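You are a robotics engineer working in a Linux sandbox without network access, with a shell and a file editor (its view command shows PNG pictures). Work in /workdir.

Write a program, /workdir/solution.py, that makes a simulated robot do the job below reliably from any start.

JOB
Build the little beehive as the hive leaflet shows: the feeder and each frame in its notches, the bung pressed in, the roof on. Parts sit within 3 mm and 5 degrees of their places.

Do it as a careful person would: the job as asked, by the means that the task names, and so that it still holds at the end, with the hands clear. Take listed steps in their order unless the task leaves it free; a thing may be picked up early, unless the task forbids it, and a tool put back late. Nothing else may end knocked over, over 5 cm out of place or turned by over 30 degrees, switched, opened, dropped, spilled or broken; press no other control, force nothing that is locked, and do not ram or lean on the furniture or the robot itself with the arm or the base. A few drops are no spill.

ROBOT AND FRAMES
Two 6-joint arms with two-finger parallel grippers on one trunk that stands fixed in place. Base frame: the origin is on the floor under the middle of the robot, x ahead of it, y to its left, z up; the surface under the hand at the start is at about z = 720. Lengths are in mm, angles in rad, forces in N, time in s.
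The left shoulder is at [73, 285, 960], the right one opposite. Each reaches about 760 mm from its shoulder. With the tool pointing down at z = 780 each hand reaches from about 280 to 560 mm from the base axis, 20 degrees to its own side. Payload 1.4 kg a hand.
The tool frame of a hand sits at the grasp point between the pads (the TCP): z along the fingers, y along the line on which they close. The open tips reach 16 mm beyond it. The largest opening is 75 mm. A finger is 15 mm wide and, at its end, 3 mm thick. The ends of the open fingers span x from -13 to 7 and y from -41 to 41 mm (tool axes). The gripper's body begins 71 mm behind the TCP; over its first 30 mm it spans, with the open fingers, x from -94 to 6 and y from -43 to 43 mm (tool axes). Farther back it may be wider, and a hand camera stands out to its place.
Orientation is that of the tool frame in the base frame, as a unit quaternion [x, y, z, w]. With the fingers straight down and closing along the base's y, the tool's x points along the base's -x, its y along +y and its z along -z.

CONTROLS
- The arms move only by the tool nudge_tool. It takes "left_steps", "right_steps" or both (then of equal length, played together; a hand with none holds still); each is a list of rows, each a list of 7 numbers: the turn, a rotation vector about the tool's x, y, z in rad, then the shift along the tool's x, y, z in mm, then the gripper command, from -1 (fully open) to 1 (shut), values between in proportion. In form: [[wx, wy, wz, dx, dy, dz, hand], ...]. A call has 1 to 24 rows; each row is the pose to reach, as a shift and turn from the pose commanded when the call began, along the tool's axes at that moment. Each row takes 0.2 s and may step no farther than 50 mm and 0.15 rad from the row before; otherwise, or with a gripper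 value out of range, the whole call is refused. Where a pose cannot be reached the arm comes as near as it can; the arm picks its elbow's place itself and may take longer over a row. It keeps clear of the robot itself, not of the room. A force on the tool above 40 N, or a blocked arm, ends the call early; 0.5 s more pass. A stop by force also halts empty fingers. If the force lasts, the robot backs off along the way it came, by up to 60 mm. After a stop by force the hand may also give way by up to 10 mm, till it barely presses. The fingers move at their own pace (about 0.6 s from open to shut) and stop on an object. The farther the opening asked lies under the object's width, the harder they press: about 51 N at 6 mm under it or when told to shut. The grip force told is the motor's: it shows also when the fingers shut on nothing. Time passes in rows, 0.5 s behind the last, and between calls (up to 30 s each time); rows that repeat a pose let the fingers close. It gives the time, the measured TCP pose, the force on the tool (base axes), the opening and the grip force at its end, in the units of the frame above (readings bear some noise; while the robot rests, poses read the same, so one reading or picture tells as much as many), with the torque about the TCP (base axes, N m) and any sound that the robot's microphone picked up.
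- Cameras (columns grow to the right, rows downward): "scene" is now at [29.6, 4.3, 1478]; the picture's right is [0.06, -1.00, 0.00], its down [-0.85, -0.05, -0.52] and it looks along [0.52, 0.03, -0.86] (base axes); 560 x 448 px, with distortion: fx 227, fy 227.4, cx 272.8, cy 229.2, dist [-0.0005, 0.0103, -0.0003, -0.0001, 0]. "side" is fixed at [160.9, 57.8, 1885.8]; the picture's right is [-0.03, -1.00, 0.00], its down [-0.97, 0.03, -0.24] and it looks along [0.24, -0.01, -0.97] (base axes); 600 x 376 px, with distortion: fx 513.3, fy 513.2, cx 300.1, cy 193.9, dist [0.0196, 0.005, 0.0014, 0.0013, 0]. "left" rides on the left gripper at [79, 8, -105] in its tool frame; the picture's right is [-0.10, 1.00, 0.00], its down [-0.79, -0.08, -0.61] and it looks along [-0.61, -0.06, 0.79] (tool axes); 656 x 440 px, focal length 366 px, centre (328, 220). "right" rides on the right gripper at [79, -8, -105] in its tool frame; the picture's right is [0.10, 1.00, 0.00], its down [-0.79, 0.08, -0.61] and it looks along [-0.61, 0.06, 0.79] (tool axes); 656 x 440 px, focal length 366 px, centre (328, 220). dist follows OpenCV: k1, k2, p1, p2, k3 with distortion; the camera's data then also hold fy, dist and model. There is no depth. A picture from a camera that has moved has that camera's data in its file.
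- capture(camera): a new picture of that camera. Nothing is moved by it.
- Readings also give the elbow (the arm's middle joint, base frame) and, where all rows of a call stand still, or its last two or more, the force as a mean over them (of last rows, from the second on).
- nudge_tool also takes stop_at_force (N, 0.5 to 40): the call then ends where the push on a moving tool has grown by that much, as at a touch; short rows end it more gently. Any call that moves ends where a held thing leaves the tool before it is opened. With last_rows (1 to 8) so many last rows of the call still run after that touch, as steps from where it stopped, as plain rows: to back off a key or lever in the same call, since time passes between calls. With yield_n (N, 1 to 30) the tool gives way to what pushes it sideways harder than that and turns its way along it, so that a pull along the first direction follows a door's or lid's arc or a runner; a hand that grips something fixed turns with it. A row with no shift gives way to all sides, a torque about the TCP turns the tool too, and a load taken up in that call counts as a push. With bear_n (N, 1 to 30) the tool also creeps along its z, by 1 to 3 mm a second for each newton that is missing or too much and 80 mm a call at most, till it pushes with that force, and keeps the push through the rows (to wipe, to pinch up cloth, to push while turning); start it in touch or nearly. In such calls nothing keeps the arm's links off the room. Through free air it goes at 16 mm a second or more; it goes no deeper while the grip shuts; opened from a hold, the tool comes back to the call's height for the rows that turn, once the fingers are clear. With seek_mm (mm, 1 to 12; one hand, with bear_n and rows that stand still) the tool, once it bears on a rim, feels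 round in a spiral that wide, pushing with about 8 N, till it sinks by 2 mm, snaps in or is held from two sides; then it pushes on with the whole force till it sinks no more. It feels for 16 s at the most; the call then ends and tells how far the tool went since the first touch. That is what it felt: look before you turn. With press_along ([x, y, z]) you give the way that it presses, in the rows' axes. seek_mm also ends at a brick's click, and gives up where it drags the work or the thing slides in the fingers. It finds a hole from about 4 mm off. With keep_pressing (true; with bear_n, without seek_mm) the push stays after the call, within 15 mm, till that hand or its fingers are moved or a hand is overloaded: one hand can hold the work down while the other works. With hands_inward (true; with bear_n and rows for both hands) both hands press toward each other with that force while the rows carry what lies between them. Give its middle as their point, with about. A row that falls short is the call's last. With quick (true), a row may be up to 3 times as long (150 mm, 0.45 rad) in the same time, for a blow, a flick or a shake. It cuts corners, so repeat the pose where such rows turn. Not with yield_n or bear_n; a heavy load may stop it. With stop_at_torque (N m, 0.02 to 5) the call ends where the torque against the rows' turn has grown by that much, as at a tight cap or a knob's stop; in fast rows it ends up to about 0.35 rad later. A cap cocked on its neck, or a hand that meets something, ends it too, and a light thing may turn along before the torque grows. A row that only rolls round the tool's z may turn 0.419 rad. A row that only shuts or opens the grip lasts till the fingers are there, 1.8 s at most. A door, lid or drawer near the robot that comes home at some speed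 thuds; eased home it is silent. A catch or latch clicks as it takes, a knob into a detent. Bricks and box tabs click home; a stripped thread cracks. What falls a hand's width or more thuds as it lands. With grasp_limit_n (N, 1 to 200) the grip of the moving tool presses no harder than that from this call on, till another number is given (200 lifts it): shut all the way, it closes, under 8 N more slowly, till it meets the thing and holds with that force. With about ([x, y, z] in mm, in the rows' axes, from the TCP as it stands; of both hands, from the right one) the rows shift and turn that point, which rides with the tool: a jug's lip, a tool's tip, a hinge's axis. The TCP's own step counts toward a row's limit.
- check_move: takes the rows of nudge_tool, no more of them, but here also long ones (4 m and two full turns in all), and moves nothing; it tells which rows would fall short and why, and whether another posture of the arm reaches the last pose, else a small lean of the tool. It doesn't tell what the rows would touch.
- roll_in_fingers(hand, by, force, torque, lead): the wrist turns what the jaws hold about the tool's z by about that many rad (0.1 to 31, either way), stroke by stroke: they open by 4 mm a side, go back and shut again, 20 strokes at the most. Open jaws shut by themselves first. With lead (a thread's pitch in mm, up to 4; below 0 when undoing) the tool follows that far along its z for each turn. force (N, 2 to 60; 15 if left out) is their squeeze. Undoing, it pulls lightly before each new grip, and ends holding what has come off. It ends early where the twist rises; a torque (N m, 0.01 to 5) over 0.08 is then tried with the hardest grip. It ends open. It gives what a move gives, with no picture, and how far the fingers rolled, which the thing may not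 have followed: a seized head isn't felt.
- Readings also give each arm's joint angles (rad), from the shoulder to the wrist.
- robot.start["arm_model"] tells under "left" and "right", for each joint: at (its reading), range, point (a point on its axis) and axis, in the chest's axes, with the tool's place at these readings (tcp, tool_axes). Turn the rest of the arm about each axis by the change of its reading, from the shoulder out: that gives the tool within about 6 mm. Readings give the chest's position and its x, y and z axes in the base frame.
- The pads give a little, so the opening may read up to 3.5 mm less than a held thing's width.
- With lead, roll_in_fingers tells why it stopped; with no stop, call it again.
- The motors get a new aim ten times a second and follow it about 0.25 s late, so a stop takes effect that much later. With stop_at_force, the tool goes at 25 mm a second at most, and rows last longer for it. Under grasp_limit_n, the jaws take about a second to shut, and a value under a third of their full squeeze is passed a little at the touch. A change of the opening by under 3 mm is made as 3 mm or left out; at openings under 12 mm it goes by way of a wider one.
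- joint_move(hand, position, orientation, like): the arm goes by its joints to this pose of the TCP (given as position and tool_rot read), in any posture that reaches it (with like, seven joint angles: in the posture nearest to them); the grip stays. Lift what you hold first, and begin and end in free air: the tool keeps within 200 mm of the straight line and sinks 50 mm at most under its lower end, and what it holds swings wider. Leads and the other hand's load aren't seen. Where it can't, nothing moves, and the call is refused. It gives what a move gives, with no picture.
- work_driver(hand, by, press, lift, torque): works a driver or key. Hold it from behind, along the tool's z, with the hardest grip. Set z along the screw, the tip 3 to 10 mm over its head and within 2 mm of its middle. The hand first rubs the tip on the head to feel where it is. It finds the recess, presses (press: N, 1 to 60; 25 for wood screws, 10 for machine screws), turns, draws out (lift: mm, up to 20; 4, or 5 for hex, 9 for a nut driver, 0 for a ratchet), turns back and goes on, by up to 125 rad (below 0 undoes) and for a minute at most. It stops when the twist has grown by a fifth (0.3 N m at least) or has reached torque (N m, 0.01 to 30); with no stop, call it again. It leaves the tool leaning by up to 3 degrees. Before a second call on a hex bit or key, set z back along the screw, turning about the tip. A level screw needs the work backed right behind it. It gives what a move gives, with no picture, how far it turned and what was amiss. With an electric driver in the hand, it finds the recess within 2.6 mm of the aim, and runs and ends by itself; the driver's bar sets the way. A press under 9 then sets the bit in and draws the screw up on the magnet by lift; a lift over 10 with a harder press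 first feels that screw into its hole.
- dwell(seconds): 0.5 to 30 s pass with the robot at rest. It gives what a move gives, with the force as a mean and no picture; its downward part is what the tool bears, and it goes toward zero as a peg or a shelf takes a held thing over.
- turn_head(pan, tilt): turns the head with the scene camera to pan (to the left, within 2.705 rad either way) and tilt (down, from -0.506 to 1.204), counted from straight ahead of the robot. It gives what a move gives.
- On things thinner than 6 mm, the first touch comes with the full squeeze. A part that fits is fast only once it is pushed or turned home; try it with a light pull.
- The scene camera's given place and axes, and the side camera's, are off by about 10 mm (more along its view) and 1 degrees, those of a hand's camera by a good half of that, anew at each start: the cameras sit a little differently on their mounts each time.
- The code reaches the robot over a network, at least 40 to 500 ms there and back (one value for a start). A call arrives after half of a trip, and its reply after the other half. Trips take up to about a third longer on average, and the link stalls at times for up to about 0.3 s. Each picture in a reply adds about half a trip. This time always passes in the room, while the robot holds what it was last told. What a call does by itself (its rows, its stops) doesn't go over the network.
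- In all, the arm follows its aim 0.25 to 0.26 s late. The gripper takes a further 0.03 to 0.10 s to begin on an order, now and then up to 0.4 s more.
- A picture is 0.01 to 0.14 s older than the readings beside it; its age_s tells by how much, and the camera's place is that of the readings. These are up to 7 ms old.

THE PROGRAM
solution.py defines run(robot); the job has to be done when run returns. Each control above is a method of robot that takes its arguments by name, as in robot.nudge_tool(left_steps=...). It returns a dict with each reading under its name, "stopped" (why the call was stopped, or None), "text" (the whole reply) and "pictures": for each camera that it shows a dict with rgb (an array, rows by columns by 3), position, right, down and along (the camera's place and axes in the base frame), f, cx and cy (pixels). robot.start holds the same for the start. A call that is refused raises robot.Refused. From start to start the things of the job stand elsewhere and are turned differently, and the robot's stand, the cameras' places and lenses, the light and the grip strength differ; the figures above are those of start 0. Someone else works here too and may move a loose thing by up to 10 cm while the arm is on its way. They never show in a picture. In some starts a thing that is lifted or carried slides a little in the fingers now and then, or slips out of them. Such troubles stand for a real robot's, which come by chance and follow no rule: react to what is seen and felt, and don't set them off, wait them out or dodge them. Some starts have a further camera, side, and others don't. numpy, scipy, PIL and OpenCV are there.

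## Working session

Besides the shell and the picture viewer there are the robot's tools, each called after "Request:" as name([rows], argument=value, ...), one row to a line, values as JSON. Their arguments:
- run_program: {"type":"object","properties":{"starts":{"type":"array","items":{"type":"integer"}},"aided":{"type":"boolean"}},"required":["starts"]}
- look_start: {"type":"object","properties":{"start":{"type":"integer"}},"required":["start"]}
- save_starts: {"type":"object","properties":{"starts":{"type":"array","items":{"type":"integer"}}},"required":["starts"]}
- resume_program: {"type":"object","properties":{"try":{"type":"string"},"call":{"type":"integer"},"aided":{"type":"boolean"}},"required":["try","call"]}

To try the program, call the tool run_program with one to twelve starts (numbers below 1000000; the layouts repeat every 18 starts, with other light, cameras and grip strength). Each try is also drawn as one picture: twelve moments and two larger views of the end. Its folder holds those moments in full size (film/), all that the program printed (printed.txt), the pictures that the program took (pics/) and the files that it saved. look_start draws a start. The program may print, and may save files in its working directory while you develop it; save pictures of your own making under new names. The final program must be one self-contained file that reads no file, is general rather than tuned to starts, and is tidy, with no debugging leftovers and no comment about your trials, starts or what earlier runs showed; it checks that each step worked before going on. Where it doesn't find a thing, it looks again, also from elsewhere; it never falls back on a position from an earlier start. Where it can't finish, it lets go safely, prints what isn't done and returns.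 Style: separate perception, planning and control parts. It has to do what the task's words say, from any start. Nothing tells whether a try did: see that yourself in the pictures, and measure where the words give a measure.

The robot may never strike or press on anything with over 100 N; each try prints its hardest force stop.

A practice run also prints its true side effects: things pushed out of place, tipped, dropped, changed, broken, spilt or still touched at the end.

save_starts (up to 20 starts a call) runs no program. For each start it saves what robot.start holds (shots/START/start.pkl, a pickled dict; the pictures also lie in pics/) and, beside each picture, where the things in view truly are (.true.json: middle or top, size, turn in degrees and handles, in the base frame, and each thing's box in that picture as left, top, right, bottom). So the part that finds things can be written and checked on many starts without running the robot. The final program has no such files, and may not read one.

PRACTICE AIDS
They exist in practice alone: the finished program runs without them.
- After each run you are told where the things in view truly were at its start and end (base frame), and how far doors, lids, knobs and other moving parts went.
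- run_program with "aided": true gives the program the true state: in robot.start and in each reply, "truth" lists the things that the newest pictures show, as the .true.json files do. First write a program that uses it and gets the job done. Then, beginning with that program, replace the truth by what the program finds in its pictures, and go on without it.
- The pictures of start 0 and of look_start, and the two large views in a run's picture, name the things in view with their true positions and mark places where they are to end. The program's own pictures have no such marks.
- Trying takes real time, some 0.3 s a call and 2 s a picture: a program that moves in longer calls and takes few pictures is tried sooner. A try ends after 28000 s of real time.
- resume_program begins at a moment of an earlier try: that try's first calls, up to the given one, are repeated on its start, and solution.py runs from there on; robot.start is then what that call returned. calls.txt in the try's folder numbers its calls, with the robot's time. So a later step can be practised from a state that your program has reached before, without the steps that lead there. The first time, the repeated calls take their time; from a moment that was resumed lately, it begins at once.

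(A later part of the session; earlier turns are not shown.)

View /workdir/v/a.png

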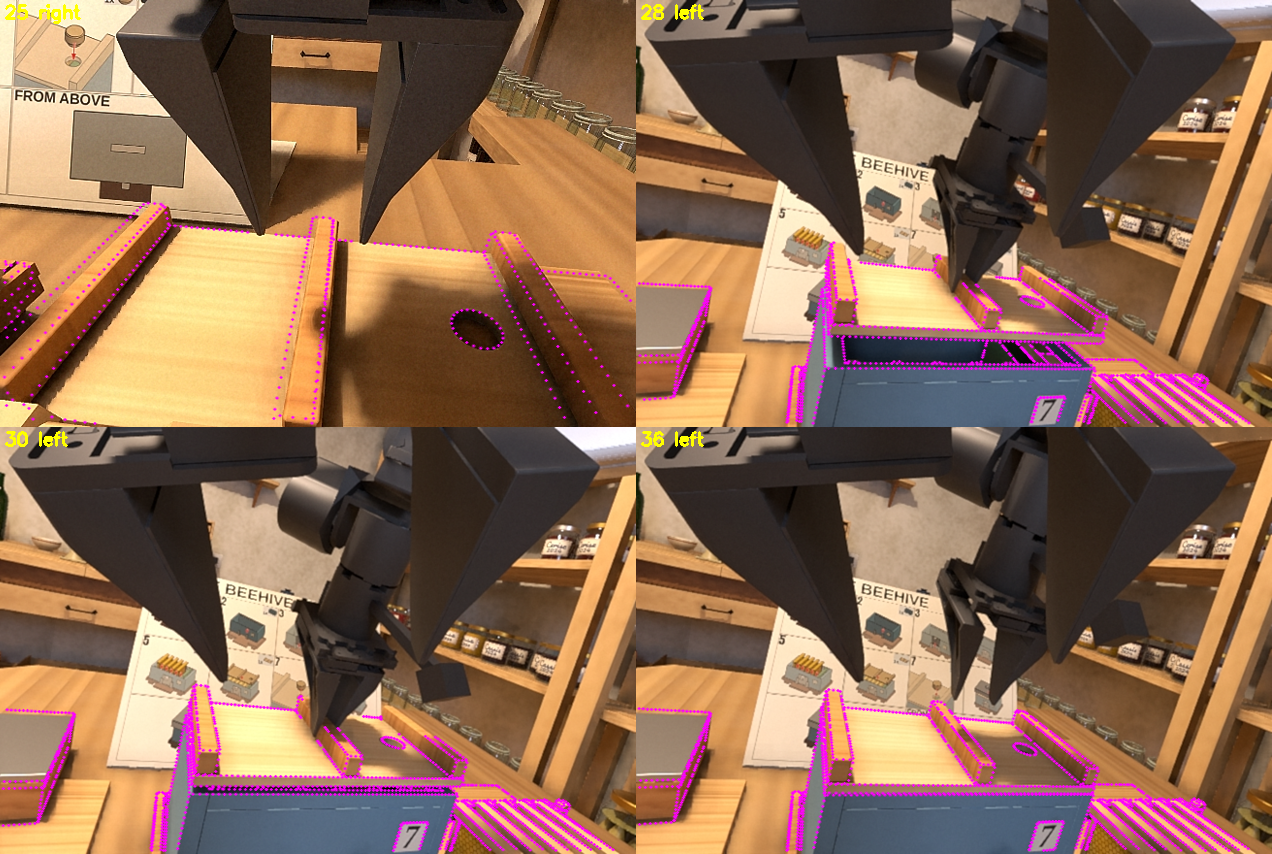

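View /workdir/v/b.png

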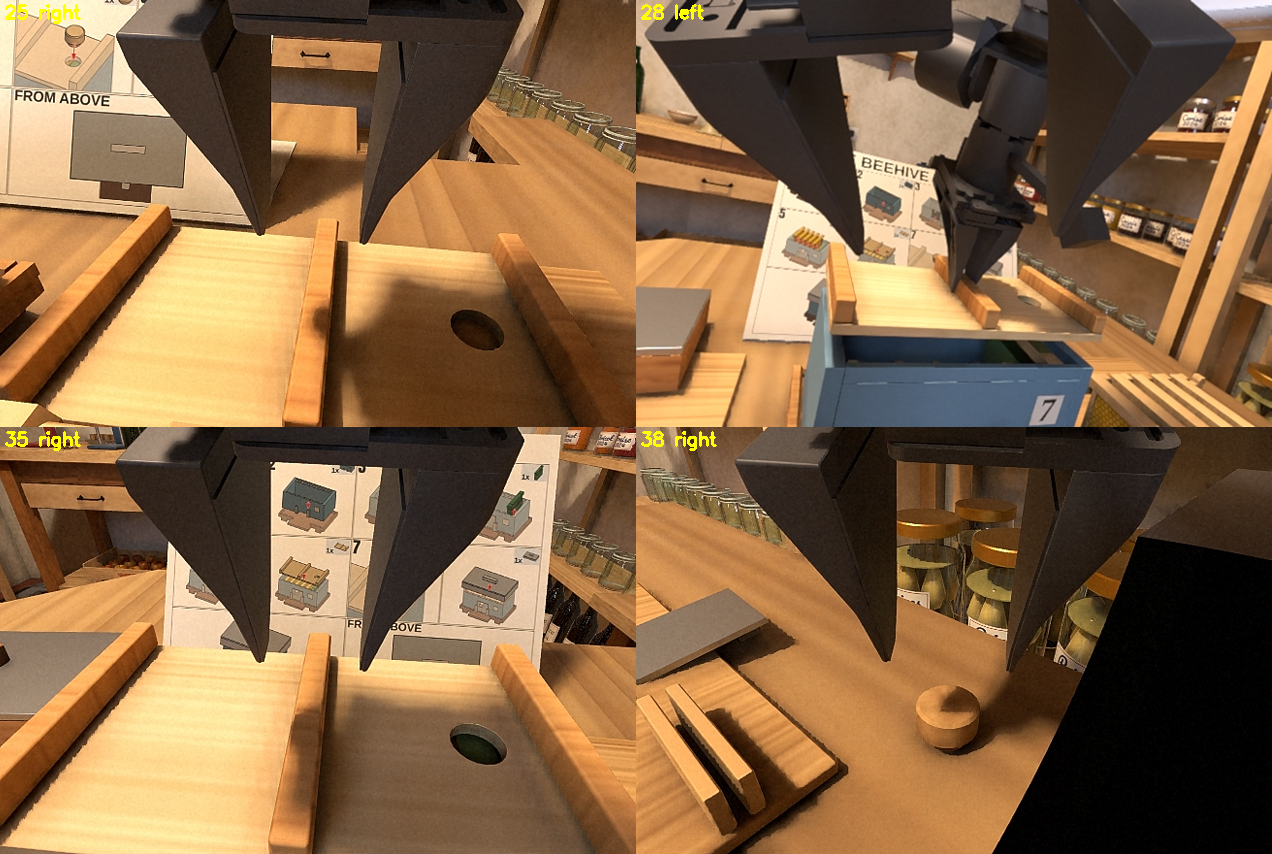

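```bash
cd /workdir && pkill -f "ps " ; ls; wc -l src/*; cat build.sh; cat src/a_geometry.py src/b_arm.py
```

```text
__pycache__
build.sh
crop.py
dev.py
dev2.py
dev_id.py
dev_rec.py
dev_seed.py
dev_survey.py
kin0.py
lib.py
lib0.py
lib1.py
m1.py
m2.py
m3.py
m4.py
m5.py
m_box.py
m_floor.py
m_rack.py
m_rest.py
mock.py
mont.py
pics
runs
shots
show.py
solution.py
src
start0
sub.py
t1.py
t2.py
t3.py
t4.py
t5.py
t6.py
t7.py
t8.py
tools_m.py
tr.py
truth.py
v
   211 src/a_geometry.py
   126 src/b_arm.py
   214 src/c_parts.py
   198 src/d_match.py
   197 src/e_world.py
   240 src/f_search.py
   132 src/g_space.py
   193 src/h_moves.py
    77 src/i_views.py
   109 src/j_arms.py
    59 src/k_eyes.py
   153 src/l_scout.py
   168 src/m_hands.py
    64 src/n_job.py
  2141 total
#!/bin/bash
# build.sh [dev files...] : solution.py from src/ plus development tails
cd /workdir; { first=1; for f in src/*.py "$@"; do [ $first = 1 ] || printf '\n\n'; first=0; cat $f; done; } > solution.py; python -m py_compile solution.py && wc -l solution.py
import copy
import functools
import itertools

import cv2
import numpy as np
from scipy.sparse.csgraph import dijkstra
from scipy.spatial import ConvexHull
from scipy.spatial.transform import Rotation

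# ======================================================================================
# Geometry: poses are 4 x 4 matrices in mm, bodies are unions of convex solids
# ======================================================================================

UP = np.array([0.0, 0.0, 1.0])


def pose(position=(0, 0, 0), rotation=None):
    T = np.eye(4)
    T[:3, 3] = position
    if rotation is not None:
        T[:3, :3] = rotation
    return T


def turn(axis, degrees):
    return pose(rotation=Rotation.from_euler(axis, degrees, degrees=True).as_matrix())


def shift(x=0.0, y=0.0, z=0.0):
    return pose((x, y, z))


def inverse(T):
    out = np.zeros_like(T)
    out[..., :3, :3] = np.swapaxes(T[..., :3, :3], -1, -2)
    out[..., :3, 3] = -np.einsum("...ji,...j->...i", T[..., :3, :3], T[..., :3, 3])
    out[..., 3, 3] = 1
    return out


def apply(T, points):
    return points @ np.swapaxes(T[..., :3, :3], -1, -2) + (T[:3, 3] if T.ndim == 2 else T[..., None, :3, 3])


def from_twist(v):
    """Pose from a shift (mm) and a rotation vector (rad)."""
    return pose(v[:3], cv2.Rodrigues(np.array(v[3:6], float))[0])


def to_twist(T):
    return np.r_[T[:3, 3], Rotation.from_matrix(T[:3, :3]).as_rotvec()]


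def skew(v):
    return np.array([[0, -v[2], v[1]], [v[2], 0, -v[0]], [-v[1], v[0], 0]])


def adjoint(T):
    """Maps a small twist in T's own axes to the axes that T is given in."""
    R = T[:3, :3]
    return np.block([[R, skew(T[:3, 3]) @ R], [np.zeros((3, 3)), R]])


def unit(v):
    return v / (np.linalg.norm(v, axis=-1, keepdims=True) + 1e-12)


def yaw_of(T):
    return np.degrees(np.arctan2(T[1, 0] - T[0, 1], T[0, 0] + T[1, 1]))


def tilt_of(T):
    return np.degrees(np.arccos(np.clip(T[2, 2], -1, 1)))


def gap(A, B):
    """Distance (mm) and angle (degrees) between two poses."""
    v = to_twist(inverse(A) @ B)
    return np.linalg.norm(v[:3]), np.degrees(np.linalg.norm(v[3:]))


def blend(A, B, share):
    return A @ from_twist(to_twist(inverse(A) @ B) * share)


class Solid:
    """A convex solid. Its material tells which flush joints show as edges."""

    def __init__(self, corners, material="wood", smooth=False):
        hull = ConvexHull(np.array(corners, float))
        self.corners = hull.points[hull.vertices]
        self.material, self.smooth = material, smooth
        _, first = np.unique(hull.equations.round(4) + 0.0, axis=0, return_index=True)
        self.planes = hull.equations[first]
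        self.edges = []
        for a, (face, others) in enumerate(zip(hull.simplices, hull.neighbors)):
            for k, b in enumerate(others):
                normals = hull.equations[[a, b], :3]
                if a < b and normals[0] @ normals[1] < 0.9999:
                    self.edges.append((*hull.points[np.delete(face, k)], *normals))

    def depth(self, points):
        """Below zero inside; outside it is a lower bound of the distance."""
        return (points @ self.planes[:, :3].T + self.planes[:, 3]).max(-1)


def block(x, y, z, material="wood"):
    return Solid(list(itertools.product(x, y, z)), material)


def loft(*levels, material="wood"):
    """Hull of rectangles, each given as (x range, y range, z)."""
    return Solid([(a, b, z) for x, y, z in levels for a in x for b in y], material)


def lathe(*levels, material="wood", centre=(0, 0), sides=24):
    """Hull of circles, each given as (radius, z)."""
    angles = np.arange(sides) * 2 * np.pi / sides
    ring = np.c_[np.cos(angles), np.sin(angles)]
    return Solid([(*(centre + r * c), z) for r, z in levels for c in ring], material, smooth=True)


def moved(solids, T):
    return [Solid(apply(T, s.corners), s.material, s.smooth) for s in solids]


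def span(a, b, side=1):
    return sorted((a * side, b * side))


class Body:
    """A union of convex solids, with points sampled along its visible edges."""

    def __init__(self, solids, spacing=4.0, lines=()):
        self.solids, self.spacing = solids, spacing
        self.corners = np.vstack([s.corners for s in solids])
        self.low, self.high = self.corners.min(0), self.corners.max(0)
        self.middle = (self.low + self.high) / 2
        self.radius = np.linalg.norm(self.high - self.middle)
        most = max(len(s.planes) for s in solids)
        self.planes = np.stack([np.resize(s.planes, (most, 4)) for s in solids], 1)
        bounds = np.array([(s.corners.min(0), s.corners.max(0)) for s in solids])
        self.box_middles, self.box_halves = bounds.mean(1), (bounds[:, 1] - bounds[:, 0]) / 2
        self.lines = lines
        if spacing:
            self._sample_edges(spacing, lines)

    def _sample_edges(self, spacing, lines):
        rows = []
        edges = [(*e, s.smooth) for s in self.solids for e in s.edges] + [(*l, False) for l in lines]
        for number, (a, b, n1, n2, smooth) in enumerate(edges):
            a, b = np.array(a, float), np.array(b, float)
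            length = np.linalg.norm(b - a)
            count = max(1, round(length / spacing))
            outline_only = smooth and np.dot(n1, n2) > 0.9
            if length > 1.5:
                for t in (np.arange(count) + 0.5) / count:
                    rows.append([*(a + t * (b - a)), *unit(b - a), *n1, *n2, outline_only, number,
                                 number >= len(edges) - len(lines)])
        rows = np.array(rows, float)
        rows = rows[np.sort(np.unique(rows[:, :3].round(1), axis=0, return_index=True)[1])]
        points, along, n1 = rows[:, :3], rows[:, 3:6], rows[:, 6:9]
        angles = (np.arange(24) + 0.5) * np.pi / 12
        ring = points[:, None] + 0.2 * (np.cos(angles)[:, None] * n1[:, None]
                                        + np.sin(angles)[:, None] * np.cross(along, n1)[:, None])
        inside = np.array([s.depth(ring) < 0 for s in self.solids])
        filled = inside.any(0).sum(1)
        materials = sum(inside[[s.material == m for s in self.solids]].any((0, 2)).astype(int)
                        for m in {s.material for s in self.solids})
        keep = (filled < 24) & ((filled != 12) | (materials > 1) | (rows[:, 12] > 0)) | (rows[:, 14] > 0)
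        rows = rows[keep]
        self.points, self.along = rows[:, :3], rows[:, 3:6]
        self.normals = rows[:, 6:12].reshape(-1, 2, 3)
        self.outline_only, self.edge = rows[:, 12] > 0, rows[:, 13].astype(int)

    def keep_edges(self, keep):
        for name in ("points", "along", "normals", "outline_only", "edge"):
            setattr(self, name, getattr(self, name)[keep])

    def distance(self, points, limit):
        """Distance of points from the solids' bounding boxes (below zero inside), no more than limit."""
        out = np.array(np.broadcast_to(limit, len(points)), float)
        near = np.flatnonzero((np.abs(points - self.middle) - (self.high - self.middle)).max(1) < out)
        over = np.abs(points[near, None] - self.box_middles) - self.box_halves
        outside = np.sqrt((np.maximum(over, 0) ** 2).sum(2)) + np.minimum(over.max(2), 0)
        out[near] = np.minimum(out[near], outside.min(1))
        return out

    def hides(self, points, eye, grow=-0.05, start=0.4):
        """Which of the points the body hides from the eye (all in the body's axes)."""
        rays = eye - points
        length = np.linalg.norm(rays, axis=1)
        rays = rays / length[:, None]
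        hidden = np.zeros(len(points), bool)
        with np.errstate(divide="ignore", invalid="ignore"):
            t = (np.array([self.low - grow, self.high + grow])[:, None] - points) / rays
        near = np.maximum(t.min(0).max(1), start) < np.minimum(t.max(0).min(1), length)
        height = self.planes[..., :3] @ points[near].T + self.planes[..., 3:] - grow
        rate = self.planes[..., :3] @ rays[near].T
        t = -height / np.where(np.abs(rate) < 1e-9, 1e-9, rate)
        enter = np.where(rate <= -1e-9, t, start).max(0)
        leave = np.where(rate > -1e-9, t, np.inf).min(0)
        hidden[near] = (np.maximum(enter, start) < np.minimum(leave, length[near])).any(0)
        return hidden

    def visible(self, eye):
        """Indices of the edge points seen from the eye, given in the body's axes."""
        facing = np.einsum("nkj,nj->nk", self.normals, eye - self.points) > 0
        index = np.flatnonzero(~self.outline_only | (facing[:, 0] != facing[:, 1]))
        return index[~self.hides(self.points[index], eye)]
# ======================================================================================
# The robot: kinematics and shape
# ======================================================================================

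SIDE = {"left": 1, "right": -1}
OTHER = {"left": "right", "right": "left"}
DOWN = pose(rotation=np.diag([-1.0, 1.0, -1.0]))
OPEN_WIDTH = 75.0
JOINT_LOW = np.array([-1.9, -1.536, 0.44, -1.536, -1.42, -2.059])
JOINT_HIGH = np.array([1.9, 2.059, 3.054, 1.536, 1.42, 2.059])
JOINT_AXES = (2, 1, 1, 1, 0, 2)
UPPER_ARM, FOREARM, WRIST = 264.0, np.array([-60.0, 0.0, 245.0]), 74.0
TCP_OFFSET = np.array([44.0, 0.0, 166.3])
CAMERA_MOUNT = {"left": from_twist(np.r_[79.1, 7.6, -105.0, np.radians([-28.43, -31.35, 91.74])]),
                "right": from_twist(np.r_[79.0, -8.0, -104.3, np.radians([-30.58, -27.72, 81.09])])}


def shoulder(hand):
    return shift(60, 300 * SIDE[hand], 960)


def hinge(axis, angle):
    T = np.zeros(np.shape(angle) + (4, 4))
    i, j = (axis + 1) % 3, (axis + 2) % 3
    T[..., axis, axis] = T[..., 3, 3] = 1
    T[..., i, i] = T[..., j, j] = np.cos(angle)
    T[..., j, i] = np.sin(angle)
    T[..., i, j] = -np.sin(angle)
    return T


LINK_STEPS = (pose(), shift(x=20), shift(z=UPPER_ARM), pose(FOREARM) @ turn("y", 180), shift(z=-WRIST), pose())


def link_poses(base, q):
    """Poses of the six links and of the tool, for any number of postures."""
    poses = [base]
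    for k, (step, axis) in enumerate(zip(LINK_STEPS, JOINT_AXES)):
        poses.append(poses[-1] @ step @ hinge(axis, q[..., k]))
    return np.stack(poses[1:] + [poses[-1] @ DOWN @ pose(TCP_OFFSET)], -3)


def joint_angles(base, tool):
    """Elbow-up postures for tool poses; a pose out of reach gets a straight elbow, which is out of range."""
    wrist = inverse(base) @ tool @ pose(-TCP_OFFSET) @ DOWN
    x, y, z = (wrist[..., k, 3] for k in range(3))
    heading = np.arctan2(y, x)
    M = hinge(2, -heading) @ wrist
    pitch = np.arctan2(M[..., 0, 2], M[..., 2, 2])
    out, up = np.hypot(x, y) - 20 + WRIST * np.sin(pitch), z + WRIST * np.cos(pitch)
    reach, forearm = np.hypot(out, up), np.linalg.norm(FOREARM)
    bend = np.arccos(np.clip((reach ** 2 - UPPER_ARM ** 2 - forearm ** 2) / (2 * UPPER_ARM * forearm), -1, 1))
    lean = np.arctan2(out, up) - np.arctan2(forearm * np.sin(bend), UPPER_ARM + forearm * np.cos(bend))
    elbow = bend + np.arctan2(-FOREARM[0], FOREARM[2])
    return np.stack([heading, lean, elbow, pitch - lean - elbow + np.pi, np.arcsin(np.clip(-M[..., 1, 2], -1, 1)),
                     np.arctan2(M[..., 1, 0], M[..., 1, 1])], -1)


def joint_margin(q):
    return np.minimum(q - JOINT_LOW, JOINT_HIGH - q).min(-1)


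def gravity_torques(poses, load=0.0, load_at=(0, 0, 0)):
    """Torques (N m) that the weight of the links and of a load (kg, in tool axes) puts on the joints."""
    links = np.array([1, 2, 3, 4, 6, 6])
    centres = np.array([(0, 0, 132), FOREARM / 2, (0, 0, -37), (0, 0, 0), (-35, 0, -100), load_at], float)
    weights = 9.81e-3 * np.array([1.3, 1.0, 0.45, 0.4, 0.6, load]) * (links >= np.arange(6)[:, None])
    levers = weights @ apply(poses[links], centres[:, None])[:, 0] - weights.sum(1)[:, None] * poses[:6, :3, 3]
    axes = poses[np.arange(6), :3, JOINT_AXES]
    return levers[:, 0] * axes[:, 1] - levers[:, 1] * axes[:, 0]


# A finger's sections from tip to root: z, back and front in x, thickness.
FINGER = np.array([(15.8, -5.4, 5.3, 2.74), (3.2, -16.9, 5.9, 4.47), (-13.0, -27.6, 6.7, 6.7), (-53.8, -54.7, 8.4, 21.9)])
FINGER_LEVELS = (15.8, 11, 6, 1, -5, -13, -21, -30, -42, -53.8)
# Rounded bars of the arm: link (6 is the tool), the two ends, radius.
ARM_BARS = ((1, (0, 0, 110), (0, 0, 264), 46), (2, (0, 0, 0), (-60, 0, 60), 46), (2, (-60, 0, 60), (-60, 0, 245), 42),
            (3, (0, 0, 0), (0, 0, -74), 42), (3, (0, 0, -74), (70, 0, -74), 36),
            (6, (-44, 0, -115), (-44, 0, -190), 33), (6, (-83, 0, -100), (-83, 0, -105), 17),
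            (6, (-16, 0, -128), (75, 0, -128), 11), (6, (85, -8, -122), (85, 8, -122), 19))


def finger_section(z):
    return [np.interp(-z, -FINGER[:, 0], FINGER[:, k]) for k in (1, 2, 3)]


def finger_solids(width, levels):
    sections = [(z, *finger_section(z)) for z in levels]
    return [loft(*[((back, front), span(width / 2, width / 2 + thick, side), z) for z, back, front, thick in pair])
            for side in (1, -1) for pair in zip(sections, sections[1:])]


@functools.lru_cache(maxsize=None)
def finger_outline(width):
    """The fingers as their own camera sees them."""
    body = Body(finger_solids(width, FINGER[:, 0]), 1.5)
    x, y, z = body.points.T
    joint = np.isclose(z[:, None], FINGER[1:, 0]).any(1)
    body.keep_edges((z > -50) & ~joint & ~((np.abs(y) < width / 2 + 0.01) & (x > 3) & (z < 15.7)))
    body.outline_only[:] = True
    return body


@functools.lru_cache(maxsize=None)
def gripper_body(width):
    roots = [block((-98, 8), span(width / 2, width / 2 + 23, side), (-70, -54)) for side in (1, -1)]
    return Body(finger_solids(width, FINGER_LEVELS) + roots + [block((-98, 8), (-43, 43), (-95, -62))], 0)


LINK_BODIES = [(link, Body([block(*np.c_[np.minimum(a, b) - 0.9 * r, np.maximum(a, b) + 0.9 * r])], 0))
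               for link, a, b, r in ARM_BARS]


@functools.lru_cache(maxsize=None)
def arm_balls(width):
    """Balls that fill an arm: rows of link, centre and radius."""
    balls = [(link, *centre, r) for link, a, b, r in ARM_BARS
             for centre in np.linspace(a, b, 2 + int(np.linalg.norm(np.subtract(a, b)) / r))]
    balls += [(6, x, y, -80, 17) for x in np.linspace(-85, -5, 5) for y in (-30, 0, 30)]
    for side in (1, -1):
        balls += [(6, x, side * (width / 2 + 11), -64, 13) for x in np.linspace(-88, -2, 7)]
        for z in FINGER_LEVELS:
            back, front, thick = finger_section(z)
            balls += [(6, x, side * (width / 2 + y), z, 0) for y in (0, thick)
                      for x in np.linspace(back, front, 2 + int((front - back) / 13))]
    return np.array(balls)
```

```bash
cd /workdir && cat src/c_parts.py
```

```text
# ======================================================================================
# The parts: shapes, ways to grip them, ways they can lie. Axes: x away from the robot,
# y along the hive to the left, z up, as the part sits in the finished hive.
# ======================================================================================

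TABLE, BOARD = 720.0, 730.0
NOTCHES = 85.0 - 34 * np.arange(6)
DECK, LEDGE, BOX_HEIGHT, RACK_LEDGE = 30.0, 92.0, 105.0, 76.0
CROWN_THICKNESS, CROWN_HEIGHT, HOLE = 8.0, 26.0, (0.0, -85.0)
PLUG_LENGTH, ROOF_DEPTH = 9.7, 38.0
X, Y = np.array([1.0, 0.0, 0.0]), np.array([0.0, 1.0, 0.0])
BOTH = (1, -1)
HALF_TURN = (pose(), turn("z", 180))


class Grasp:
    """A tool pose in the part's axes, with the part's width there, the opening to come with, and how far
    before it the fingers may first meet the part."""

    def __init__(self, T, width, opening, cost, depth=20.0):
        self.T, self.width, self.opening, self.cost, self.depth = T, width, opening, cost, depth


def pinches(tip, across, down, width, pitches, shifts=(0,), room=8.0, cost=0.0, shift_cost=0.02, depth=20.0):
    """Grasps that close along `across`, with the fingertips as far `down` as the point `tip`."""
    grasps = []
    for sign, pitch, offset in itertools.product(BOTH, pitches, shifts):
        upright = pose(tip, np.c_[np.cross(sign * across, down), sign * across, down])
        s, c = np.sin(np.radians(pitch)), np.cos(np.radians(pitch))
        lowest = max(z * c + x * s for z, back, front, _ in FINGER[:2] for x in (back, front))
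        T = upright @ shift(offset + 8 * s, 0, -lowest) @ turn("y", -pitch)
        grasps.append(Grasp(T, width, min(OPEN_WIDTH, width + 2 * room),
                            cost + (pitch / 60) ** 2 + shift_cost * abs(offset), depth))
    return grasps


class Part:
    def __init__(self, solids, mass=0.0, grasps=(), rests=(pose(),), alike=(pose(),), spacing=4.0, lines=(),
                 wobble=3.0, lookalikes=()):
        self.body = Body(solids, spacing, lines)
        self.mass, self.grasps, self.alike, self.wobble = mass, list(grasps), alike, wobble
        self.lookalikes = lookalikes
        self.rests = [shift(z=-apply(T, self.body.corners)[:, 2].min()) @ T for T in rests]
        skin, self.patches = [], []
        for solid, middle, half in zip(solids, self.body.box_middles, self.body.box_halves):
            grid = np.array(list(itertools.product(*[np.linspace(-1, 1, 2 + int(h / 10)) for h in half])))
            skin.append(middle + half * grid[np.abs(grid).max(1) == 1])
            for axis, side, a, b in itertools.product(range(3), BOTH, (-0.6, 0, 0.6), (-0.5, 0.5)):
                if solid.material in COLOURS and np.prod(half) / half[axis] > 100:
                    point = middle + half * np.roll([side, a, b], axis) + 0.2 * side * np.eye(3)[axis]
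                    self.patches.append((point, solid.material))
        skin = np.vstack(skin)
        self.skin = skin[np.unique((skin / 7).round(), axis=0, return_index=True)[1]]


COLOURS = ("paint", "metal", "comb")


def tooth(x, y, z, material):
    """One of the bevelled teeth between two notches."""
    return loft((x, (y - 7.25, y + 7.25), z), (x, (y - 7.25, y + 7.25), z + 4.8), (x, (y - 4.4, y + 4.4), z + 9.1),
                material=material)


def make_floor():
    def rim(x, y, top_x, top_y):
        return loft((x, y, DECK), (x, y, 33.6), (top_x, top_y, 38))

    long = (-123.1, 123.1)
    solids = [block((-77.6, 77.6), (-130.5, 130.5), (20.5, DECK)), rim((67.5, 77.5), long, (70.2, 77.5), long),
              block((-115.7, -77.7), (-59.6, 59.6), (18.8, 28.5), "landing")]
    for s in BOTH:
        solids += [rim((-77.5, 77.5), span(123.1, 133, s), (-77.5, 77.5), span(125.8, 133, s)),
                   rim((-77.5, -67.5), span(49.9, 123.1, s), (-77.5, -70.2), span(49.9, 123.1, s)),
                   block((-76.9, 76.9), span(83.6, 113.5, s), (0, 20.5))]
    return Part(solids, wobble=0.1, lookalikes=HALF_TURN[1:])


def make_box():
    inner, top = (-108.3, 108.3), BOX_HEIGHT
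    solids = [block((52.6, 66.5), inner, (0, LEDGE), "paint"), block((-66.5, -52.6), inner, (12, LEDGE), "paint"),
              block((-66.8, -66.5), (-96, -66), (46.5, 76.5), "paper")]
    grasps = []
    for s in BOTH:
        post, plate = span(34.2, 43.2, s), span(27.2, 43.2, s)
        solids += [block((-66.5, 66.5), span(108.3, 122, s), (0, top), "paint"),
                   block(span(60.6, 66.5, s), inner, (LEDGE, top), "paint"),
                   block((-66.5, -52.6), span(25, 108.3, s), (0, 12), "paint"),
                   loft(((-72, -66.5), post, 0), ((-72, -66.5), post, 40), ((-72, -66.5), span(35.7, 41.7, s), 44.6),
                        material="tin"),
                   loft(((-74.5, -72), plate, 0), ((-74.5, -72), plate, 39), ((-74.5, -73.5), plate, 44.7),
                        material="tin")]
        solids += [tooth(span(52.6, 60.6, s), 34 * k, LEDGE, "tin") for k in range(-3, 4)]
        grasps += pinches((59.55 * s, 0, 60), X, -UP, 13.9, range(-24, 49, 12), (0, -15, 15), room=14,
                          shift_cost=0.04, depth=45)
        grasps += pinches((0, 115.15 * s, 60), Y, -UP, 13.7, range(0, 49, 12), room=14, cost=2.0, depth=45)
    return Part(solids, 0.35, grasps, lookalikes=HALF_TURN[1:])


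def top_bar_grasps(body_width):
    """The grasps that frames and feeder share: by the bar, by the body, and by the ends of the bar."""
    grasps = pinches((0, 0, -9), Y, -UP, 18, range(-10, 71, 10), (0, 20, -20), room=4.5)
    grasps += pinches((0, 0, -48), Y, UP, body_width, (0, 30), cost=0.5)
    for s in BOTH:
        grasps += pinches((26 * s, 0, -42), Y, -s * X, body_width, (-30, 0, 30), cost=0.5)
    return grasps


def frame_solids():
    return [block((-59.3, 59.3), (-9, 9), (0, 10.3), "bar"), block((-41.4, 41.4), (-7.9, 7.9), (-70.3, -63.2)),
            block((-41.4, 41.4), (-6, 6), (-63.2, 0), "comb"),
            *[block(span(41.4, 47.4, s), (-7.9, 7.9), (-70.3, 0)) for s in BOTH]]


def make_frame():
    grasps = top_bar_grasps(15.8)
    for s, end in itertools.product(BOTH, BOTH):
        grasps += pinches((56.5 * end, -5 * s, 5.15), UP, -s * Y, 10.3, (0,), room=6, cost=1.5)
    return Part(frame_solids(), 0.04, grasps, (pose(), turn("x", 90)), HALF_TURN, 3.0)


def make_feeder():
    solids = [block((-59.3, 59.3), (-9.1, 9.1), (0, 10.3)), block((-46.6, 46.6), (-11.6, 11.6), (-70.3, -15.5), "paint"),
              *[block(span(42, 45, s), (-7.7, 7.7), (-15.5, 0), "paint") for s in BOTH]]
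    grasps = top_bar_grasps(23.2)
    for s in BOTH:
        grasps += pinches((0, -7 * s, 5.15), UP, -s * Y, 10.3, (-15, 0, 15, 30), (0, 15, -15), room=5, cost=0.7)
    label = [((40 * s, -9.1, 10.3), (40 * s, 9.1, 10.3), UP, UP) for s in BOTH]
    part = Part(solids, 0.05, grasps, (pose(), turn("x", 90)), HALF_TURN, 3.0, label)
    part.patches += [(np.array([x, 0, 10.5]), "paint") for x in np.linspace(-32, 32, 8)]
    return part


def rack_solids():
    solids = [block((-75, 225), (-200, 110), (-10, 0), "board"), block((-67.2, 9.6), (-156.2, -150.6), (0, 20.3)),
              block((-67.2, 9.6), (-167.3, -161.3), (0, 20.3))]
    for s in BOTH:
        x = span(52.2, 62.5, s)
        solids += [block(x, (-106.5, 106.5), (65.7, RACK_LEDGE), "rail")]
        solids += [tooth(x, y, RACK_LEDGE, "wood") for y in (-101.5, -68, -34, 0, 34, 68, 101.5)]
        solids += [block(span(53.4, 62, s), span(98.6, 107, t), (0, 65.7)) for t in BOTH]
    return solids


def make_full_rack():
    solids = rack_solids()[1:]
    for y in NOTCHES[:5]:
        solids += moved(frame_solids(), shift(0, y, RACK_LEDGE))
    return Part(solids, wobble=0.2, lookalikes=[shift(0, 34) @ turn("z", 180)])


def make_slide():
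    plate = (0, 4)
    solids = [loft((plate, (-30.5, 30.5), 0), (plate, (-33, 33), 2.5), (plate, (-33, 33), 76), material="metal"),
              block((-20, 0), (-9, 9), (57, 75))]
    grasps = pinches((-2.5, 0, 66), Y, X, 18, range(-60, 61, 15), room=9)
    grasps += pinches((-2.5, 0, 66), UP, X, 18, (-30, 0, 30), room=9, cost=0.5)
    for z, cost in ((28, 0.3), (38, 0.0), (50, 0.2), (62, 0.5)):
        grasps += pinches((-6, 0, z), Y, -X, 66, range(-45, 61, 15), cost=cost)
    rests = (turn("y", -71), turn("y", -90), turn("y", 90))
    turned = [shift(2, 0, 38) @ T @ shift(-2, 0, -38) for T in (turn("x", 180), turn("y", 180), turn("z", 180))]
    return Part(solids, 0.06, grasps, rests, spacing=2.0, wobble=9.0, lookalikes=turned)


def make_crown():
    t = CROWN_THICKNESS
    solids = [block((-66.5, 66.5), (-122, 122), (0, t), "ply"),
              *[block((-65, 65), (y - 6.7, y + 6.7), (t, CROWN_HEIGHT)) for y in (-114.5, 0, 114.5)]]
    angles = np.linspace(0, 2 * np.pi, 25)
    ring = np.c_[HOLE[0] + 12.5 * np.cos(angles), HOLE[1] + 12.5 * np.sin(angles), np.full(25, t)]
    grasps = pinches((0, 0, t + 2.5), Y, -UP, 13.4, range(-30, 61, 10), (0, 15, -15), room=12)
    return Part(solids, 0.15, grasps, lines=[(a, b, UP, UP) for a, b in zip(ring, ring[1:])], lookalikes=HALF_TURN[1:])


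def make_bung():
    solids = [lathe((16, PLUG_LENGTH), (16, 23)), lathe((10, 0), (12.5, 3), (12.5, PLUG_LENGTH))]
    turns = [turn("z", a) for a in range(0, 360, 15)]
    grasps = [grasp for T in turns[:12] for grasp in pinches((0, 0, 11.5), T[:3, 1], -UP, 32, (0, 20, 35, 48), room=7)]
    return Part(solids, 0.005, grasps, alike=turns, spacing=2.0)


def make_roof():
    solids = [block((-76.5, 76.5), (-132, 132), (39, 46), "metal"), block((-75.5, 75.5), (-131, 131), (0, 39)),
              block((-7.1, 7.1), (-39, 39), (46, 65.5))]
    grasps = pinches((0, 0, 48), X, -UP, 14.2, range(-35, 56, 5), (0, 12, -12, 22, -22), room=14, shift_cost=0.05)
    return Part(solids, 0.3, grasps, alike=HALF_TURN)


PARTS = {"floor": make_floor(), "box": make_box(), "slide": make_slide(), "feeder": make_feeder(),
         "frame": make_frame(), "crown": make_crown(), "bung": make_bung(), "roof": make_roof(),
         "rack": Part(rack_solids()), "stock": make_full_rack()}
FRAMES = [f"frame {k}" for k in range(1, 6)]


def part_of(name):
    return PARTS[name.split()[0]]


class Seat:
    """A part's place in the hive: on which part, how far above it the fit begins, and the play there."""

    def __init__(self, base, place, entry, play, watched=0.0, force=10.0):
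        self.base, self.place, self.entry, self.play = base, place, entry, play
        self.watched, self.force = watched, force


# The steps of the leaflet, in their order.
SEATS = {"box": Seat("floor", shift(z=DECK), 11, 1.3),
         "slide": Seat("box", shift(x=-71.2), 48, 1.0, watched=50),
         "feeder": Seat("box", shift(0, NOTCHES[5], LEDGE), 16, 1.0),
         **{name: Seat("box", shift(0, y, LEDGE), 16, 1.0) for name, y in zip(FRAMES, NOTCHES)},
         "crown": Seat("box", shift(z=BOX_HEIGHT), 3, 1.0),
         "bung": Seat("crown", shift(*HOLE, CROWN_THICKNESS - PLUG_LENGTH), 13, 1.0, force=20),
         "roof": Seat("box", shift(z=BOX_HEIGHT + CROWN_HEIGHT - ROOF_DEPTH), ROOF_DEPTH + 3, 1.3)}
```

```bash
cd /workdir && cat src/j_arms.py src/k_eyes.py
```

```text
# ======================================================================================
# Control I: moving the arms and the fingers
# ======================================================================================

MOST_ROWS = 24


class Mishap(Exception):
    """Something did not go as planned; the step is taken up anew from what is then seen."""


def grip_command(width):
    return float(np.clip(1 - 2 * width / OPEN_WIDTH, -1, 1))


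class Arms:
    """Sends the arms to true poses, by way of the readings that the motors will give there."""

    def __init__(self, robot, world):
        self.robot, self.world = robot, world
        self.told, self.command = {}, {hand: -1.0 for hand in SIDE}
        self._take(robot.start)

    def _take(self, reply):
        self.reply = reply
        for hand in SIDE:
            self.told[hand] = pose(reply[f"{hand}_position"], Rotation.from_quat(reply[f"{hand}_tool_rot"]).as_matrix())
            self.world.read(hand, self.told[hand])
            self.world.width[hand] = float(reply[f"{hand}_width"])

    def _nudge(self, hand, readings, **options):
        """One call through these readings; gives why it stopped early, or None."""
        twists = [to_twist(inverse(self.told[hand]) @ reading) for reading in readings]
        rows = [[*map(float, v[3:]), *map(float, v[:3]), self.command[hand]] for v in twists]
        self._take(self.robot.nudge_tool(**{f"{hand}_steps": rows}, **options))
        return self.reply["stopped"]

    def _play(self, hand, readings, step, **options):
        """Passes through finely spaced readings, `step` mm a row."""
        while len(readings):
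            rows, last, k = [], self.told[hand], 0
            while k < len(readings) and len(rows) < MOST_ROWS:
                ahead = [max(mm / step, degrees / min(7.5, 0.22 * step)) for mm, degrees in
                         (gap(last, reading) for reading in readings[k:k + 40])]
                if ahead[0] > 1:
                    last = blend(last, readings[k], 0.95 / ahead[0])
                else:
                    k += next((n for n, size in enumerate(ahead) if size > 1), len(ahead))
                    last = readings[k - 1]
                rows.append(last)
            readings = readings[k:]
            stopped = self._nudge(hand, rows, **options)
            if stopped:
                return stopped
        return None

    def go(self, hand, posture, opening=None):
        """Goes to a posture by a free route; the fingers may change their opening on the way."""
        space = Space.now(self.world, hand)
        route = space.route(self.world.posture(hand), posture, max(self.world.width[hand], opening or 0))
        if route is None:
            raise Mishap(f"no free route for the {hand} arm")
        for number, (a, b) in enumerate(zip(route, route[1:]), 2):
            if opening and number == len(route):
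                self.command[hand] = grip_command(opening)
            readings = [self.world.reading_for(hand, T) for T in space.tool(space.sweep(a, b, 8.0))]
            stopped = self._play(hand, readings[1:], 30.0 if space.load else 42.0)
            if stopped:
                raise Mishap(f"the {hand} arm was stopped: {stopped}")

    def line(self, hand, tool, step=20.0, share=1.0, **options):
        """Goes straight to a tool pose, or a share of the way; gives why it stopped early, or None."""
        start, goal = self.told[hand], self.world.reading_for(hand, tool)
        count = 1 + int(4 * max(gap(start, goal)) / step)
        return self._play(hand, [blend(start, goal, share * k / count) for k in range(1, count + 1)], step, **options)

    def stray(self, hand, tool, back, points):
        """How far points that ride with the tool lie from their places at a tool pose: across `back`, and along it."""
        error = apply(self.world.pose(hand), points) - apply(tool, points)
        along = error @ back
        return np.linalg.norm(error - np.outer(along, back), axis=1).max(), along.mean()

    def line_up(self, hand, tool, back, points, tolerance, nearest):
        """Gets in line with a tool pose that lies ahead, coming no nearer than told.

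        Each short move also goes a little on, which keeps the joints' friction acting the same way."""
        for _ in range(7):
            across, along = self.stray(hand, tool, back, points)
            if across < tolerance:
                return True
            self.line(hand, pose(back * max(along - 1.2, nearest)) @ tool, share=0.7 if across < 3 else 0.9)
        return False

    def park(self, hand, others=()):
        posture = parking(self.world, hand, others)
        if travel(self.world.posture(hand), posture) > 40:
            self.go(hand, posture)

    def fingers(self, hand, width, **options):
        """Sets the opening; 0 shuts the fingers on what lies between them."""
        self.command[hand] = grip_command(width)
        self._nudge(hand, [self.told[hand]] * 3, **options)
        for _ in range(3):
            before = self.world.width[hand]
            if abs(before - width) < 2.0:
                break
            self._nudge(hand, [self.told[hand]], **options)
            if abs(self.world.width[hand] - before) < 0.4:
                break
# ======================================================================================
# Perception IV: pictures from the hand cameras, and what they tell of known parts
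# ======================================================================================

FAIR_FIT, SURE_FIT = 0.55, 0.7
LANDMARKS = ("floor", "box", "stock", "rack")


class Eyes:
    def __init__(self, robot, world):
        self.robot, self.world = robot, world

    def shoot(self, hand):
        picture = Picture(self.robot.capture(camera=hand)["pictures"][hand])
        self.world.read(hand, picture.told_pose @ inverse(CAMERA_MOUNT[hand]))
        picture.lens = self.world.value[hand, "lens"].copy()
        return picture

    def see_fingers(self, hand, picture):
        """Learns how the camera sits on its hand."""
        fingers = finger_outline(round(self.world.width[hand], 1))
        match = fit_body(picture, fingers, *self.world.in_camera(hand, hand), starts=300)
        if match.score > 0.65:
            self.world.take_match(hand, hand, match, picture.lens)

    def see(self, hand, picture, name, need=FAIR_FIT):
        """Fits a part where it is believed to be; tells if it is there, or None where too little of it shows."""
        T, covariance = self.world.in_camera(hand, name)
        match = fit_body(picture, part_of(name).body, T, covariance, View(self.world, hand, picture).screens(name))
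        if match.count < 20:
            return None
        if match.score > need:
            self.world.take_match(hand, name, match, picture.lens)
        return bool(match.score > need)

    def see_landmark(self, hand, picture, but=()):
        """Pins the camera's pose down by the large resting part that shows best."""
        view, world = View(self.world, hand, picture), self.world
        sizes = {name: len(Outline(picture, part_of(name).body, view.back @ world.pose(name), view.screens(name)))
                 for name in LANDMARKS if name in world.holder and name not in but and world.holder[name] not in SIDE}
        for name in sorted(sizes, key=sizes.get, reverse=True):
            if sizes[name] > 80 and self.see(hand, picture, name, 0.62):
                break

    def spot(self, hand, picture, name, zone, need):
        """Finds a large part in one picture, however little is known of the camera's pose."""
        world, rest = self.world, shift(z=TABLE if name == "floor" else BOARD)
        sightings = search([View(world, hand, picture)], name, [rest], *zone, fits=4)
        sightings = [s for s in sightings if name not in world.holder or gap(s.T, world.pose(name))[1] < 15]
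        if not sightings or sightings[0].rating < need:
            return False
        best = sightings[0]
        if not picture.inside(picture.project(apply(best.match.T, part_of(name).body.corners))).mean() > 0.8:
            return False
        if name not in world.holder:
            level = shift(*best.T[:2, 3]) @ turn("z", yaw_of(best.T)) @ rest
            world.put(name, level, spread((60, 60, 0.3), (0.1, 0.1, 10)))
        world.take_match(hand, name, best.match, picture.lens)
        return True
```

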